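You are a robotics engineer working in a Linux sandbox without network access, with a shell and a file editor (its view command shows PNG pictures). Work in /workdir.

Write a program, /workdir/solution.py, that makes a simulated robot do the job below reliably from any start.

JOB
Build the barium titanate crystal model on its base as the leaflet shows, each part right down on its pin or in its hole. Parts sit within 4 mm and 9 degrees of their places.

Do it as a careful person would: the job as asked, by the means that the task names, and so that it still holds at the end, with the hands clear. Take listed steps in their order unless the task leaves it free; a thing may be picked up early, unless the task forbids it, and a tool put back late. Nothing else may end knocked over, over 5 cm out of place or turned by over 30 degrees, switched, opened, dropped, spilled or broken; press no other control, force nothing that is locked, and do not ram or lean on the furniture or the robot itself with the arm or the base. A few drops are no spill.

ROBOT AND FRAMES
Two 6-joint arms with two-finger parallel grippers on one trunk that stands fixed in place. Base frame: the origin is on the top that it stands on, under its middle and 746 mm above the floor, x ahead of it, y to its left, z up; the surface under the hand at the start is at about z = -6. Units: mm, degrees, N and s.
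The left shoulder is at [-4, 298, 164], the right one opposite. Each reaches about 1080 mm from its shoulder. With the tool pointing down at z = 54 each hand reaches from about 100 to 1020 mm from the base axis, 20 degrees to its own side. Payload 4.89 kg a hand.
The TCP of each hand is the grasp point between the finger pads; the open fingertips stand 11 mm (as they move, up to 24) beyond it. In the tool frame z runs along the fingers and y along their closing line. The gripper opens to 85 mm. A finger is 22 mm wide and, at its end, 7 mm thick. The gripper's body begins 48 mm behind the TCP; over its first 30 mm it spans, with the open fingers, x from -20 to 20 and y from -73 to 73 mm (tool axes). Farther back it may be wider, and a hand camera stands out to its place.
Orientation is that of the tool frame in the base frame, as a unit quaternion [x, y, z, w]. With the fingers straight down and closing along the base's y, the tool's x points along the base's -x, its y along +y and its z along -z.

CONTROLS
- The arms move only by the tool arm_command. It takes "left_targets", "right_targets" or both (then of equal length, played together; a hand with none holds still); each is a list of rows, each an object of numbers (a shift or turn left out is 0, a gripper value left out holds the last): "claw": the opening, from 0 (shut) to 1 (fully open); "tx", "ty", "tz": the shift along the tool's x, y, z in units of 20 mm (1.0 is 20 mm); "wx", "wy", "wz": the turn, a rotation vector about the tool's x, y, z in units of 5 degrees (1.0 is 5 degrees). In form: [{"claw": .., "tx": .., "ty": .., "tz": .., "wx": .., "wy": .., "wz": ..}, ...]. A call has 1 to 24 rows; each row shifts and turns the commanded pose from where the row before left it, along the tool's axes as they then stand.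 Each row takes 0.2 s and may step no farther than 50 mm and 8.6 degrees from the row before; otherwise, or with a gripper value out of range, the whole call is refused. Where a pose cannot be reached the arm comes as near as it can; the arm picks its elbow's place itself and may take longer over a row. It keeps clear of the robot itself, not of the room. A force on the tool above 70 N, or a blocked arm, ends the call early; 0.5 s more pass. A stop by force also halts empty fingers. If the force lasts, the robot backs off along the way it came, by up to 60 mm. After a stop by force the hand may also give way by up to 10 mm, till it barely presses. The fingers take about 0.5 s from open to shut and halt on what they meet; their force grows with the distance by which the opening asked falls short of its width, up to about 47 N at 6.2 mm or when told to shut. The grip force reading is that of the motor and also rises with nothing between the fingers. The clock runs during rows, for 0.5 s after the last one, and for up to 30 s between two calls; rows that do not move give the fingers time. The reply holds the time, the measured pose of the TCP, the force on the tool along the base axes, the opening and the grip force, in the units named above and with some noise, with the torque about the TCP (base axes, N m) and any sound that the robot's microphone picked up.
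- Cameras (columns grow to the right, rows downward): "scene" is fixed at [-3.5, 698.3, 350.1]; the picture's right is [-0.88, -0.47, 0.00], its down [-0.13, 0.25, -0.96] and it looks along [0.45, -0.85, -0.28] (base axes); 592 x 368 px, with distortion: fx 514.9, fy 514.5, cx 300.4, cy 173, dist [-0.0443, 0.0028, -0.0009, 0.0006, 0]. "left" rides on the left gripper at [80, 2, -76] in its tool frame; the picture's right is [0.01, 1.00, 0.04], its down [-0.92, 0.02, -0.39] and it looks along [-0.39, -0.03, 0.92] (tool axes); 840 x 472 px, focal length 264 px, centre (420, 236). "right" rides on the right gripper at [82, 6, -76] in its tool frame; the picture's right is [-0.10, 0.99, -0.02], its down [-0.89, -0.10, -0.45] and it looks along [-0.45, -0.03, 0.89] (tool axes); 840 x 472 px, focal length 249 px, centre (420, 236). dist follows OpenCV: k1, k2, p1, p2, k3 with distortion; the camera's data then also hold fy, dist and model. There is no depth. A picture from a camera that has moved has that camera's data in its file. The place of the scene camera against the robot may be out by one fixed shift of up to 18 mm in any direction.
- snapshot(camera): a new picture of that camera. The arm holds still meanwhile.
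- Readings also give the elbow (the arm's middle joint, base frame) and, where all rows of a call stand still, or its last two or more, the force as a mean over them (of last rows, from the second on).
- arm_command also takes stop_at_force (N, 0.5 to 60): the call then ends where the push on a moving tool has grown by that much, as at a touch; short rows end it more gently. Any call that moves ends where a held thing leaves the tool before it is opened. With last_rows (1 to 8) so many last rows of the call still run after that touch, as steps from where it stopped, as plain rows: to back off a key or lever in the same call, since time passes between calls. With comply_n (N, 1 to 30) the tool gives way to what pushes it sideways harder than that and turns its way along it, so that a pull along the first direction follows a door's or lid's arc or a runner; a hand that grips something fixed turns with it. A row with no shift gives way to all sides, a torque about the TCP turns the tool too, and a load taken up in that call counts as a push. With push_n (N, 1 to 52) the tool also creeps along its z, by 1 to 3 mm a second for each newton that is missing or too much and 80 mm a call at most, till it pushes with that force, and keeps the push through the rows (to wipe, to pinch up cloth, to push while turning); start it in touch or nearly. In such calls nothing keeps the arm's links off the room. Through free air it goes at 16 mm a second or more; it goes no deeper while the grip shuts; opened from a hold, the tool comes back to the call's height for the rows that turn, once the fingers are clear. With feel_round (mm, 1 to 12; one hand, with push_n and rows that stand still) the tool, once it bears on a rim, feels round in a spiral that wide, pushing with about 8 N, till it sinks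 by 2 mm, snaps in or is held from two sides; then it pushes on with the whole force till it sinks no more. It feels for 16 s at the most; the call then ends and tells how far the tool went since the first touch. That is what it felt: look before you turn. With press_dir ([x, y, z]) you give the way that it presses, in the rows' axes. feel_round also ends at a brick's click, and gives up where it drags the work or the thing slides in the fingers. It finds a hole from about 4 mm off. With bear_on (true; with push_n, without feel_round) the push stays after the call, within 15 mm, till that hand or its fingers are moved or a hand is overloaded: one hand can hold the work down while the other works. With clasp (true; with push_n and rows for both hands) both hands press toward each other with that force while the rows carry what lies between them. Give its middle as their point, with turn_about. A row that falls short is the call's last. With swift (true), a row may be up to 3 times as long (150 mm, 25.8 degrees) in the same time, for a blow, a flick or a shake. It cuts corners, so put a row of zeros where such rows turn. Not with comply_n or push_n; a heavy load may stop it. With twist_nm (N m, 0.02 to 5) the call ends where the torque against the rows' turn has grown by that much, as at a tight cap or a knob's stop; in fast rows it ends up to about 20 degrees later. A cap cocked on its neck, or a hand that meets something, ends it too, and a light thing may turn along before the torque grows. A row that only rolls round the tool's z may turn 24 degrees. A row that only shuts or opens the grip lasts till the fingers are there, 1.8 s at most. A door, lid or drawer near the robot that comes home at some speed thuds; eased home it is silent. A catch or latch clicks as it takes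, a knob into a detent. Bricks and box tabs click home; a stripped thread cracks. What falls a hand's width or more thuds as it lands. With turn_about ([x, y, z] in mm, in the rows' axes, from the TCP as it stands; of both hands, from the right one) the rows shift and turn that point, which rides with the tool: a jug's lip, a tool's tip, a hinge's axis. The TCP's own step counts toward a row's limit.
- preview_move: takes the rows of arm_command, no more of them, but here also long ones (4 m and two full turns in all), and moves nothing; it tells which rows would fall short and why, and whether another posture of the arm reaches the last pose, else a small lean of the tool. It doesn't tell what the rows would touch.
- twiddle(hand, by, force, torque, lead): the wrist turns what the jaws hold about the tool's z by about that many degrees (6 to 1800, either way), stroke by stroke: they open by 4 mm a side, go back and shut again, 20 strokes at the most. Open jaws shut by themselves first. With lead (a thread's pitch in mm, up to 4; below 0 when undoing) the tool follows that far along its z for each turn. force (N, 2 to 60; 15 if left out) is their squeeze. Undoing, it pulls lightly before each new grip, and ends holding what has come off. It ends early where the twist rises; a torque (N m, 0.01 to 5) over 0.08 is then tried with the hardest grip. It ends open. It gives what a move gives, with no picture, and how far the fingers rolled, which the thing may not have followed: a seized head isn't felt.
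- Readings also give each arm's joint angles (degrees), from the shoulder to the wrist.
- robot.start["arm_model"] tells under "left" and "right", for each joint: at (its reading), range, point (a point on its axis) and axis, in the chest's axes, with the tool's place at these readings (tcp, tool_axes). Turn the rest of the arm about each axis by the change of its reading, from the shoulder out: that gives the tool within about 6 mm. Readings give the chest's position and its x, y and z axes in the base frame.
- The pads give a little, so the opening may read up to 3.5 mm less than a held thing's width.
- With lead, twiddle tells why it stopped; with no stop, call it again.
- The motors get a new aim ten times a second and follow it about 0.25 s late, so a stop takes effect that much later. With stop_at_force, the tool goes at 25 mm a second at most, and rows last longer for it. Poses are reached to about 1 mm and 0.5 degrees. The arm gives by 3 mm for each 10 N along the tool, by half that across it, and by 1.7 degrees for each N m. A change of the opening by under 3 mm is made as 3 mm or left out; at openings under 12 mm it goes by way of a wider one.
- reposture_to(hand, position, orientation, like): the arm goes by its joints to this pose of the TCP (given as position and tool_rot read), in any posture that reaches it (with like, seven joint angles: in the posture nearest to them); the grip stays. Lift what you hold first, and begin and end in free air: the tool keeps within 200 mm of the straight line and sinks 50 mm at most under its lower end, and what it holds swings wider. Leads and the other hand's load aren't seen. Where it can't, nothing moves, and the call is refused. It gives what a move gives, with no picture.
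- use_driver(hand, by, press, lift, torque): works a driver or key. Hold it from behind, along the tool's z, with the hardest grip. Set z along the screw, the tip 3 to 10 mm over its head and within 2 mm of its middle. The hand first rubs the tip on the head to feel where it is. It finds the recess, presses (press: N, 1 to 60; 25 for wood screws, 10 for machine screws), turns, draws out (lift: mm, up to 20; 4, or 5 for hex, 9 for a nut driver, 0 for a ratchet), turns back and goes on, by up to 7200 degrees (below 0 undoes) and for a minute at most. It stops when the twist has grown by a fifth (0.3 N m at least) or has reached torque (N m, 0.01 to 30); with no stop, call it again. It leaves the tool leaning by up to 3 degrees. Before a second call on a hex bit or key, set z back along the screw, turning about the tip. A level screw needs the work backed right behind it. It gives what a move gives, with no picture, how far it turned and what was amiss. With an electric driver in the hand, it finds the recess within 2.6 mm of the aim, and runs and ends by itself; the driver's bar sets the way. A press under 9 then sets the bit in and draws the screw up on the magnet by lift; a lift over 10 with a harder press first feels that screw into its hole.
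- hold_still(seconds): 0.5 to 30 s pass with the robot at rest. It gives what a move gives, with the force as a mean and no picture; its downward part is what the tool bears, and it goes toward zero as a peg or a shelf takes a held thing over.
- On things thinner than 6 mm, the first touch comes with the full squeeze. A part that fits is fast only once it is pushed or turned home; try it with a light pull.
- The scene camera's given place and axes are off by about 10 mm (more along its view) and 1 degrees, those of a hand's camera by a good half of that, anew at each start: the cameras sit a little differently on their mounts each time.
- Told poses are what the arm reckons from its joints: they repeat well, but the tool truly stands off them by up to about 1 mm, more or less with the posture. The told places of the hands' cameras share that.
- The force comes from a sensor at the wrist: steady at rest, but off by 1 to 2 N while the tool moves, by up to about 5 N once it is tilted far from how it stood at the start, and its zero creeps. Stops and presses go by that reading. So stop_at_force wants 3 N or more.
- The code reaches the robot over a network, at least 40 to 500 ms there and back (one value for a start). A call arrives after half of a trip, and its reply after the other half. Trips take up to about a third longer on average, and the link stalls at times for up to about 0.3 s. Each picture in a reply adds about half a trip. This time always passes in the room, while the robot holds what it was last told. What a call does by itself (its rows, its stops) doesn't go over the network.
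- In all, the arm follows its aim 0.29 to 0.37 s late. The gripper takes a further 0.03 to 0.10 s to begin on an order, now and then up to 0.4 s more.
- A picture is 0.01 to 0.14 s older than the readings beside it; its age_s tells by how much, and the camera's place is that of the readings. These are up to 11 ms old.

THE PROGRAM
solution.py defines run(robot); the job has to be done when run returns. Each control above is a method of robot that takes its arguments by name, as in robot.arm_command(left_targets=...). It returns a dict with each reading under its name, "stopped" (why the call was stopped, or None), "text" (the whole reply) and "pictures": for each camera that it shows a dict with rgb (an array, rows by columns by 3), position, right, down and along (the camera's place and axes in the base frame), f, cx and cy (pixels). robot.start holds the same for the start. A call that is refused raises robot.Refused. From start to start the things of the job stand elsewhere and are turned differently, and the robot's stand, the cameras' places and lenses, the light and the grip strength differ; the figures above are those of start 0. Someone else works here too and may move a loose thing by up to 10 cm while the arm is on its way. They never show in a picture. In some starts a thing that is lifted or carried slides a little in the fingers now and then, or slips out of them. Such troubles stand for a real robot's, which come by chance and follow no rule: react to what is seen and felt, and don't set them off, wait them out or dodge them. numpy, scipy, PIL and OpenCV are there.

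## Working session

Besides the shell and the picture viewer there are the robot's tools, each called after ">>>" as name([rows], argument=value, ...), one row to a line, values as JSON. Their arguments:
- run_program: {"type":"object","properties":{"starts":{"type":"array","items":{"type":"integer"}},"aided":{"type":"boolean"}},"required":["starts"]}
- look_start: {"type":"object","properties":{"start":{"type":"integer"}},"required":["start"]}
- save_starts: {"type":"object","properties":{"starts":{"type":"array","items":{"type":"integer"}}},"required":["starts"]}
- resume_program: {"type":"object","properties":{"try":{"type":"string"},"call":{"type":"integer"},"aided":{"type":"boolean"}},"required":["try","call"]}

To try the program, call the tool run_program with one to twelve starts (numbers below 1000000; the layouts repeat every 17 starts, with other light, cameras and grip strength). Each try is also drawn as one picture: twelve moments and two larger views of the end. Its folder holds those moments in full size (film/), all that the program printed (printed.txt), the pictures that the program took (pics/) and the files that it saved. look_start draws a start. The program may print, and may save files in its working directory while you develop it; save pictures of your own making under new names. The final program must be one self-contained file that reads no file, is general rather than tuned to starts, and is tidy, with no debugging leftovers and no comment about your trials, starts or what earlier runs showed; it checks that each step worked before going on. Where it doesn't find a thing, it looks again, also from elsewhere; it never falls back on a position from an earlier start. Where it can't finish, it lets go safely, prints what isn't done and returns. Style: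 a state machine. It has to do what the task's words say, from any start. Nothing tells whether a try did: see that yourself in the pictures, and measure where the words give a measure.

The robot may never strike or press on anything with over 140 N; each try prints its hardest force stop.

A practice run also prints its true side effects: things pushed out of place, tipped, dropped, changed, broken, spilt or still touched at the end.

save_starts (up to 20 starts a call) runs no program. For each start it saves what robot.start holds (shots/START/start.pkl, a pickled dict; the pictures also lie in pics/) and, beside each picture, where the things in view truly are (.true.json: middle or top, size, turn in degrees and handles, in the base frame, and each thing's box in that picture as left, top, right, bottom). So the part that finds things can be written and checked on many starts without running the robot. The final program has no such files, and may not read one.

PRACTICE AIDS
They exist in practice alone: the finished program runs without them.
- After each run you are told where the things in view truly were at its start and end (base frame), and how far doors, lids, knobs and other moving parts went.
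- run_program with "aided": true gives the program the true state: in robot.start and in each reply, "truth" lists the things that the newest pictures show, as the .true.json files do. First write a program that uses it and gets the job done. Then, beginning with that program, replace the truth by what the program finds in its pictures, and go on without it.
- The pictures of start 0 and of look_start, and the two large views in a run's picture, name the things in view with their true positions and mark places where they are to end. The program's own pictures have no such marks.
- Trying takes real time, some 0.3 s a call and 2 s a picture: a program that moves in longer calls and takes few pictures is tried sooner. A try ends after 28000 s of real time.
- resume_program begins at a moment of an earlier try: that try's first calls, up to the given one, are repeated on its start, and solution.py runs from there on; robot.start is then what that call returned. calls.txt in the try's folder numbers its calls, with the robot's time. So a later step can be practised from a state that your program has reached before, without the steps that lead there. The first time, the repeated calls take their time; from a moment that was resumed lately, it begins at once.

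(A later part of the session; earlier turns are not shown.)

```bash
cd /workdir && wc -l dev/src/*.py
```

```text
  100 dev/src/10_geom.py
  142 dev/src/20_view.py
  302 dev/src/30_solids.py
   96 dev/src/35_gripper.py
  155 dev/src/40_fit.py
  247 dev/src/50_find.py
  150 dev/src/60_arm.py
  197 dev/src/70_rig.py
  118 dev/src/80_grasp.py
  298 dev/src/90_job.py
 1805 total
```

```bash
cd /workdir && cat dev/src/10_geom.py dev/src/20_view.py dev/src/30_solids.py
```

```text
import heapq
from collections import namedtuple
from copy import copy
from dataclasses import dataclass, replace
from enum import Enum, auto
from functools import lru_cache
from itertools import islice, product

import cv2
import numpy as np
from scipy.ndimage import gaussian_filter1d
from scipy.optimize import least_squares
from scipy.spatial.transform import Rotation

UP = np.array([0.0, 0.0, 1.0])


# ---------------------------------------------------------------- geometry

def norm(v):
    return np.linalg.norm(v, axis=-1)


def unit(v):
    v = np.asarray(v, float)
    return v / np.maximum(norm(v)[..., None], 1e-9)


def turn(rotvec):
    """Rotation matrix of a rotation vector in degrees."""
    return Rotation.from_rotvec(rotvec, degrees=True).as_matrix()


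def rotvec_of(matrix):
    return Rotation.from_matrix(matrix).as_rotvec(degrees=True)


def heading(degrees):
    a = np.radians(degrees)
    return np.stack([np.cos(a), np.sin(a), np.zeros_like(a)], -1)


def bearing(v):
    return np.degrees(np.arctan2(v[1], v[0]))


def wrap(degrees, period=360.0):
    return (degrees + period / 2) % period - period / 2


def angle_between(a, b):
    return np.degrees(np.arctan2(norm(np.cross(a, b)), np.dot(a, b)))


def swing(a, b):
    """The least rotation that takes direction a to direction b."""
    return turn(unit(np.cross(a, b)) * angle_between(a, b))


def across(axis):
    """Two unit vectors square to an axis and to each other."""
    first = unit(np.cross(axis, [0.28, 0.94, 0.19]))
    return first, np.cross(axis, first)


def tool_axes(yaw, pitch=0.0):
    """Tool pointing down; at yaw 0 its camera is on the robot's side, and pitch raises the camera."""
    return turn([0, 0, yaw]) @ np.diag([-1.0, 1.0, -1.0]) @ turn([0, pitch, 0])


def tool_yaw(axes):
    return wrap(bearing(axes[:, 1]) - 90.0)


def upright(axis):
    """Axes whose z is the given direction."""
    return np.stack([*across(axis), axis], 1)


def directions(bearings, elevations):
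    """Unit vectors for every pair of a bearing and an elevation."""
    rise = np.radians(np.atleast_1d(elevations))[:, None, None]
    return (np.cos(rise) * heading(np.atleast_1d(bearings)) + np.sin(rise) * UP).reshape(-1, 3)


def summits(image, spacing, least):
    """Row and column of each local maximum above some height, the highest first."""
    image = image.astype(np.float32)
    places = np.argwhere((image == cv2.dilate(image, np.ones((spacing, spacing), np.uint8))) & (image > least))
    return places[np.argsort(-image[tuple(places.T)])]


def peak(scores, margin=1):
    """Sub-sample place and height of the greatest value in each row."""
    i = scores[:, margin:-margin].argmax(1) + margin
    rows = np.arange(len(i))
    before, top, after = scores[rows, i - 1], scores[rows, i], scores[rows, i + 1]
    return i + np.clip((before - after) / np.minimum(2 * (before - 2 * top + after), -1e-9), -1, 1), top


# ---------------------------------------------------------------- pictures

def brightness(rgb):
    return rgb @ np.array([0.299, 0.587, 0.114], np.float32)


def whiteness(rgb):
    return rgb.min(-1)


def greenness(rgb):
    return (rgb[..., 1] - np.maximum(rgb[..., 0], rgb[..., 2])) / (rgb[..., 1] + 12)


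def redness(rgb):
    return (rgb[..., 0] - np.maximum(rgb[..., 1], rgb[..., 2])) / (rgb[..., 0] + 12)


def blueness(rgb):
    return (rgb[..., 2] - np.maximum(rgb[..., 0], 0.75 * rgb[..., 1])) / (rgb[..., 2] + 12)


def warmth(rgb):
    return (rgb[..., 0] - rgb[..., 2]) / (rgb[..., 0] + 12)


def steeliness(rgb):
    return np.clip((0.2 - np.maximum(warmth(rgb), 3 * (rgb[..., 1] - rgb[..., ::2].mean(-1)) / (rgb[..., 1] + 12)))
                   / 0.1, 0, 1)


def woodiness(rgb):
    return np.clip(np.minimum(warmth(rgb) - 0.04, 0.5 - redness(rgb)) / 0.1, 0, 1)


def unhidden(eye, points, solids):
    """Which points have none of the solids between them and an eye."""
    seen, ranges, rays = np.ones(len(points), bool), norm(eye - points), unit(eye - points)
    steps = np.r_[0.7:10:0.7, 10:330:2.5]
    for solid in solids:
        centre, radius = solid.bounds()
        along = ((centre - points) * rays).sum(1)
        near = np.flatnonzero(seen & (norm(centre - points) ** 2 - along ** 2 < radius ** 2) & (along > -radius))
        if len(near):
            ray, step = np.nonzero((abs(steps - along[near, None]) < radius) & (steps < ranges[near, None] - 50))
            blocked = solid.distance(points[near[ray]] + steps[step, None] * rays[near[ray]]) < -0.25
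            seen[near[ray[blocked]]] = False
    return seen


class Mount:
    """How a hand camera really sits against its told place, and the gains that undo its colour cast."""

    def __init__(self):
        self.set(np.zeros(6))
        self.gains = np.ones(3, np.float32)

    def set(self, error):
        self.error = np.array(error, float)
        self.shift, self.rotation = self.error[:3], turn(self.error[3:])


class View:
    """One picture of a hand camera with its corrected place, and the grippers as they then stood."""

    def __init__(self, picture, mount, grippers=()):
        self.raw = np.asarray(picture["rgb"], np.float32)
        self.told_axes = np.array([picture["right"], picture["down"], picture["along"]], float)
        self.told_eye = np.array(picture["position"], float)
        self.focal = picture["f"]
        self.middle = np.array([picture["cx"], picture["cy"]]) - 0.5
        self.size = np.array(self.raw.shape[1::-1])
        self.mount = mount
        self.grippers = list(grippers)
        self.offset = np.zeros(3)
        self.balance()

    def balance(self):
        self.rgb = self.raw * self.mount.gains
        smooth = cv2.GaussianBlur(np.log(self.rgb + 25), (0, 0), 0.8)
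        self.slopes = [cv2.Sobel(smooth, cv2.CV_32F, *order, scale=0.125) for order in ((1, 0), (0, 1))]

    @property
    def eye(self):
        return self.told_eye + self.mount.shift @ self.told_axes + self.offset

    @property
    def axes(self):
        return self.mount.rotation @ self.told_axes

    def project(self, points):
        local = (points - self.eye) @ self.axes.T
        return local[..., :2] / np.maximum(local[..., 2:], 1e-3) * self.focal + self.middle

    def inside(self, pixels, margin=4):
        return ((pixels > margin) & (pixels < self.size - 1 - margin)).all(-1)

    def sample(self, pixels, image=None):
        image = self.rgb if image is None else image
        flat = np.clip(pixels, -9, 9999).astype(np.float32).reshape(-1, 2)
        grid = np.pad(flat, ((0, 1024 - len(flat) % 1024), (0, 0))).reshape(-1, 1024, 2)
        values = cv2.remap(image, grid, None, cv2.INTER_LINEAR, borderMode=cv2.BORDER_REPLICATE)
        return values.reshape(-1, *image.shape[2:])[:len(flat)].reshape(pixels.shape[:-1] + image.shape[2:])

    def colours(self, points):
        return self.sample(self.project(points))

    def sees(self, points, solids):
        """Which points lie in the picture with none of the solids or grippers before them."""
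        seen = self.inside(self.project(points))
        seen[seen] = unhidden(self.eye, points[seen], [*solids, *self.grippers])
        return seen

    def normals(self, points, tangents, outward):
        """Pixels of points on an outline, and the outline's outward normals in the picture."""
        pixels = self.project(points)
        normals = unit(self.project(points + 0.1 * tangents) - pixels)[..., ::-1] * [1, -1]
        side = ((self.project(points + 0.1 * outward) - pixels) * normals).sum(-1)
        return pixels, normals * np.where(side < 0, -1, 1)[..., None]

    def edginess(self, pixels, normals):
        """From -1 to 1: how much the picture changes across an outline rather than along it."""
        du, dv = (self.sample(pixels, slope) for slope in self.slopes)
        nu, nv = normals[..., :1].astype(np.float32), normals[..., 1:].astype(np.float32)
        return np.tanh((norm(du * nu + dv * nv) - 2 * norm(dv * nu - du * nv)) / 0.06) * self.inside(pixels, 1)

    def edges(self, pixels, normals, reach, shade=None):
        """The edge within reach along each normal, where shade falls or, with no shade, any colour changes.

        Gives the offsets in pixels and weights from 0 to 1."""
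        offsets = np.arange(-reach - 3, reach + 3.01, 0.25)
        aside = np.arange(-1, 2)[:, None] * (normals[:, ::-1] * [1, -1])[:, None, None]
        rgb = self.sample(pixels[:, None, None] + offsets[:, None, None] * normals[:, None, None] + aside).mean(2)
        if shade is None:
            fall = norm(gaussian_filter1d(rgb, 3, axis=1, order=1)) / 6
        else:
            fall = -gaussian_filter1d(shade(rgb), 3, axis=1, order=1) / (2.5 if shade is brightness else 0.008)
        place, steepness = peak(fall, 12)
        offset = offsets[0] + 0.25 * place
        return offset, np.clip(1.25 * steepness - 0.25, 0, 1) * (abs(offset) < reach - 0.2)


# ---------------------------------------------------------------- the kit

# The kit's measures in mm at scale 1; its scale is measured on the base.
HALF_CELL, HALF_PLATE, HALF_BASE, BASE_HEIGHT = 60.0, 92.0, 100.0, 21.0
TRAY_HEIGHT, BORE, CHAMFER, CHAMFER_DEPTH = 10.0, 3.2, 4.2, 1.6


@dataclass(frozen=True)
class Kind:
    """A kind of part. Heights run along its axis from its lowest point."""
    name: str
    length: float
    grip_height: float
    grip_width: float
    bite: float             # how far the fingertips reach past the grip
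    shafts: tuple = ()      # (from, to, radius)
    ball: tuple = None      # (height, radius)
    shade: object = None    # the measure of the ball's colour
    marks: tuple = ()       # (heights, radius, material) by which a shaft is told
    flank: float = None     # where its bare shaft is gripped when it lies
    drilled: bool = False
    reversible: bool = True


GREEN = Kind("green ball", 34.0, 17.0, 36.0, 10.5, ball=(17.0, 18.0), shade=greenness, drilled=True)
RED = Kind("drilled red ball", 27.2, 13.6, 30.0, 8.5, ball=(13.6, 15.0), shade=redness, drilled=True)
STALK = Kind("stalked red ball", 90.0, 75.0, 30.0, 14.0, ((0, 12, 2.9), (12, 14, 6.5), (14, 61, 5)),
             (75.0, 15.0), redness, (((6, 10, 12), 6, steeliness), ((20, 28, 36), 5, woodiness)), reversible=False)
CENTRE = Kind("blue centre ball", 118.0, 104.4, 13.0, 22.0,
              ((0, 12.6, 2.9), (12.6, 14.6, 6.5), (14.6, 103.4, 5), (103.4, 105.4, 6.5), (105.4, 118, 2.9)),
              (59.0, 12.0), blueness,
              (((6, 10, 12), 6, steeliness), ((22, 30, 80, 88), 5, woodiness), ((105, 109, 114), 5, steeliness)), flank=86.0)
ROD = Kind("corner rod", 113.0, 96.0, 13.0, 22.0,
           ((0, 16, 2.9), (16, 18, 6.5), (18, 95, 5), (95, 97, 6.5), (97, 113, 2.9)),
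           marks=(((7, 11, 15), 6, steeliness), ((32, 56, 80), 5, woodiness), ((96, 102, 109), 5, steeliness)), flank=76.0)
FRAME = Kind("square frame", 5.0, 2.5, 5.0, 9.0)

# The leaflet's steps in their order: the part, its lowest point on the base, and how far it slides to get there.
Seat = namedtuple("Seat", "kind place entry")
CORNERS = [(x, y) for x in (HALF_CELL, -HALF_CELL) for y in (HALF_CELL, -HALF_CELL)]
SIDES = [(HALF_CELL, 0), (0, HALF_CELL), (0, -HALF_CELL), (-HALF_CELL, 0)]
SEATS = [Seat(RED, (0, 0, 3.4), 12.0),
         *(Seat(GREEN, (*corner, 0.0), 14.5) for corner in CORNERS),
         *(Seat(STALK, (*side, 2.0), 12.0) for side in SIDES),
         Seat(CENTRE, (0, 0, 18.0), 12.6),
         Seat(RED, (0, 0, 123.4), 12.6),
         *(Seat(ROD, (*corner, 18.0), 16.0) for corner in CORNERS),
         Seat(FRAME, (0, 0, 115.0), 16.0),
         *(Seat(GREEN, (*corner, 120.0), 11.0) for corner in CORNERS)]

Outline = namedtuple("Outline", "points tangents outward shade")


def box_distance(offsets, half):
    beyond = abs(offsets) - half
    return norm(np.maximum(beyond, 0)) + np.minimum(beyond.max(-1), 0)


def cylinder_distance(radial, height, low, high, radius):
    return box_distance(np.stack([radial, height - (low + high) / 2], -1), [radius, (high - low) / 2])


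def circle(centre, axis, radius, count, shade=None, inward=False):
    first, second = across(axis)
    angles = np.linspace(0, 2 * np.pi, count, endpoint=False)[:, None]
    outward = np.cos(angles) * first + np.sin(angles) * second
    return Outline(centre + radius * outward, np.cross(axis, outward), -outward if inward else outward, shade)


def straight(start, tangent, lengths, outward, shade=None):
    points = start + np.asarray(lengths)[:, None] * tangent
    return Outline(points, np.broadcast_to(tangent, points.shape), np.broadcast_to(outward, points.shape), shade)


def joined(outlines):
    return Outline(*(np.concatenate([line[i] for line in outlines]) for i in range(3)), outlines[0].shade)


class Solid:
    """A rigid thing with a pose. Subclasses give its signed distance in its own axes and its outlines."""
    middle, radius = np.zeros(3), 1e4

    def __init__(self, origin, axes, scale=1.0):
        self.origin, self.axes, self.scale = np.array(origin, float), np.array(axes, float), scale

    @property
    def axis(self):
        return self.axes[:, 2]

    def at(self, local):
        return self.origin + self.scale * np.asarray(local, float) @ self.axes.T

    def local(self, points):
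        return (points - self.origin) @ self.axes / self.scale

    def bounds(self):
        return self.at(self.middle), self.radius * self.scale

    def distance(self, points):
        return self.own_distance(self.local(points)) * self.scale

    def moved(self, shift, rotation=np.eye(3), pivot=None):
        """A copy, turned about the pivot and then shifted."""
        pivot = self.origin if pivot is None else pivot
        other = copy(self)
        other.origin, other.axes = pivot + rotation @ (self.origin - pivot) + shift, rotation @ self.axes
        return other

    def carried(self, old, new):
        """A copy that has gone along with something from its old pose to its new one."""
        return self.moved(new.origin - old.origin, new.axes @ old.axes.T, old.origin)

    def sides(self):
        """Outward direction and tangent of each of the four sides."""
        x, y = self.axes[:, 0], self.axes[:, 1]
        return (x, y), (y, -x), (-x, -y), (-y, x)


class Box(Solid):
    def __init__(self, origin, axes, half):
        super().__init__(origin, axes)
        self.half = np.array(half, float)
        self.radius = norm(self.half)

    def own_distance(self, local):
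        return box_distance(local, self.half)


class Base(Solid):
    """The model's base; its origin is the middle of the white plate."""
    HALF, radius = np.full(2, HALF_BASE), 145.0

    @property
    def table(self):
        return self.origin[2] - BASE_HEIGHT * self.scale

    def own_distance(self, local):
        folded, height = abs(local[..., :2]), local[..., 2]
        pins = np.minimum(norm(folded), norm(folded - HALF_CELL))
        sockets = np.minimum(norm(folded - [HALF_CELL, 0]), norm(folded - [0, HALF_CELL]))
        board = box_distance(local + UP * BASE_HEIGHT / 2, [HALF_BASE, HALF_BASE, BASE_HEIGHT / 2])
        return np.minimum.reduce([board, cylinder_distance(pins, height, 0, 15, 3),
                                  cylinder_distance(sockets, height, 0, 14, 8)])

    def outlines(self, eye):
        lines = []
        for out, along in self.sides():
            for offset, lengths, dark_side in ((HALF_CELL - 2, np.r_[-50:-13:6, 14:51:6], out),
                                               (HALF_CELL + 2, np.r_[-50:-13:6, 14:51:6], -out),
                                               (HALF_PLATE, np.r_[-84:85:8], out)):
                lines.append(straight(self.origin + self.scale * offset * out, along, self.scale * lengths,
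                                      dark_side, brightness))
        return [joined(lines)]


class Part(Solid):
    """A ball or rod of the kit, round about its z axis."""

    def __init__(self, kind, origin, axes, scale):
        super().__init__(origin, axes, scale)
        self.kind = kind
        self.middle, self.radius = UP * kind.length / 2, kind.length / 2 + 3

    def level(self, height):
        return self.at(UP * height)

    @property
    def centre(self):
        return self.at(self.middle)

    @property
    def tilt(self):
        return angle_between(self.axis, UP)

    @property
    def stands(self):
        return self.tilt < 10

    def feet(self):
        """The points that go onto pins or into holes."""
        return self.origin[None]

    def reversed(self):
        return self.moved(0, turn(180 * self.axes[:, 0]), self.centre)

    def own_distance(self, local):
        radial, height = norm(local[..., :2]), local[..., 2]
        distances = [cylinder_distance(radial, height, *shaft) for shaft in self.kind.shafts]
        if self.kind.ball:
            ball = np.hypot(radial, height - self.kind.ball[0]) - self.kind.ball[1]
            distances.append(np.maximum(ball, 6 - radial) if self.kind.drilled else ball)
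        return np.minimum.reduce(distances)

    def cloud(self):
        """Spheres that fill the part: centres and radii."""
        beads = [(h, radius) for low, high, radius in self.kind.shafts for h in np.arange(low + 1, high, 5)]
        heights, radii = np.array(beads + ([self.kind.ball] if self.kind.ball else [])).T
        return self.at(heights[:, None] * UP), radii * self.scale

    def bore(self, eye):
        """The outline of the dark bore, as far as the chamfer's rim lets it show."""
        end = self.axis * np.sign((eye - self.centre) @ self.axis)
        mouth = self.centre + self.kind.length / 2 * self.scale * end
        rim = circle(CHAMFER_DEPTH * ((eye - mouth) / ((eye - mouth) @ end) - end), end, BORE, 16, brightness, True)
        shown = unit(rim.points) * np.minimum(norm(rim.points), CHAMFER)[:, None]
        return rim._replace(points=mouth + self.scale * shown)

    def outlines(self, eye):
        kind, scale, lines = self.kind, self.scale, []
        if kind.ball:
            centre, radius = self.level(kind.ball[0]), kind.ball[1] * scale
            sine, toward = radius / norm(eye - centre), unit(eye - centre)
            rim = circle(centre + radius * sine * toward, toward, radius * np.sqrt(1 - sine ** 2), 48, kind.shade)
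            whole = abs((rim.points - centre) @ self.axis) < 0.9 * radius
            lines.append(Outline(*(values[whole] for values in rim[:3]), rim.shade))
            if kind.drilled and abs(toward @ self.axis) > 0.6:
                lines.append(self.bore(eye))
        side, metal = unit(np.cross(self.axis, eye - self.origin)), []
        for low, high, radius in kind.shafts:
            if high - low < 3:
                for height, sign in ((low, -1), (high, 1)):
                    rim = circle(self.level(height), self.axis, radius * scale, 20)
                    rays = eye - rim.points
                    outer = (rays * rim.outward).sum(1) * sign * (rays @ self.axis) < 0
                    metal.append(Outline(*(values[outer] for values in rim[:3]), None))
            else:
                lengths = scale * np.arange(low + 1.5, high - 1, 2.5 if radius > 4 else 1.5)
                metal += [straight(self.origin + radius * scale * out, self.axis, lengths, out) for out in (side, -side)]
        return lines + ([joined(metal)] if metal else [])


class Frame(Part):
    """The square frame; its origin is the middle of its underside."""
    HALF_BAR, RING, HOLE = 2.5, 8.0, 4.5

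    def __init__(self, origin, axes, scale):
        super().__init__(FRAME, origin, axes, scale)
        self.radius = 96.0

    def own_distance(self, local):
        folded = abs(local[..., :2])
        from_ring = norm(folded - HALF_CELL)
        flat = np.minimum(abs(box_distance(folded, HALF_CELL)) - self.HALF_BAR, from_ring - self.RING)
        beyond = np.stack([np.maximum(flat, self.HOLE - from_ring),
                           abs(local[..., 2] - FRAME.length / 2) - FRAME.length / 2], -1)
        return norm(np.maximum(beyond, 0)) + np.minimum(beyond.max(-1), 0)

    def feet(self):
        return np.array([self.origin + HALF_CELL * self.scale * (out + along) for out, along in self.sides()])

    def cloud(self):
        lengths = np.arange(-HALF_CELL, HALF_CELL, 6)
        points = [self.centre + self.scale * (HALF_CELL * out + lengths[:, None] * along) for out, along in self.sides()]
        return np.concatenate(points), np.tile(np.where(lengths == -HALF_CELL, self.RING, 3.5), 4)

    def outlines(self, eye):
        lines, scale = [], self.scale
        for (out, along), ring in zip(self.sides(), self.feet()):
            for sign in (1, -1):
                start = self.origin + scale * (HALF_CELL + sign * self.HALF_BAR) * out
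                lines.append(straight(start, along, scale * np.r_[-49:50:4.9], sign * out))
            lines.append(circle(ring, self.axis, self.RING * scale, 20))
        flat = joined(lines)
        from_above = (eye - self.origin) @ self.axis > 0
        upper = (((eye - flat.points) * flat.outward).sum(1) < 0) == from_above
        points = flat.points + upper[:, None] * FRAME.length * scale * self.axis
        free = self.distance(flat.points + flat.outward + self.axis) > 0.5
        return [Outline(points[free], flat.tangents[free], flat.outward[free], None)]


class Tray(Solid):
    """A wooden tray; its origin is the middle of its top. Posts are (x, y, radius, height) on it."""
    HALF = np.array([114.1, 139.0])
    radius, posts, battens = 185.0, (), ()

    def own_distance(self, local):
        distances = [box_distance(local + UP * TRAY_HEIGHT / 2, [*self.HALF, TRAY_HEIGHT / 2])]
        distances += [box_distance(local - [0, y, 6.5], [75, 4, 6.5]) for y in self.battens]
        distances += [cylinder_distance(norm(local[..., :2] - [x, y]), local[..., 2], 0, height, radius)
                      for x, y, radius, height in self.posts]
        return np.minimum.reduce(distances)

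    def outlines(self, eye):
        lines = []
        for i, (out, along) in enumerate(self.sides()):
            start = self.origin + self.scale * self.HALF[i % 2] * out
            if (eye - start) @ out > 0:
                start = start - UP * TRAY_HEIGHT * self.scale
            lines.append(straight(start, along, self.scale * self.HALF[1 - i % 2] * np.r_[-0.9:0.91:0.1], out, warmth))
        return [joined(lines)]


class BallTray(Tray):
    posts = (*((x, y, 2.5, 11) for x in (-78, -6) for y in (-105, -35, 35, 105)),
             (72, -85, 2.5, 11), (72, 85, 2.5, 11), (72, 0, 9, 14))


class RodTray(Tray):
    posts = tuple((x, y, 9, height) for x in (-90, -30, 30, 90) for y, height in ((45, 17), (110, 14)))
    battens = (-97, -27)
```

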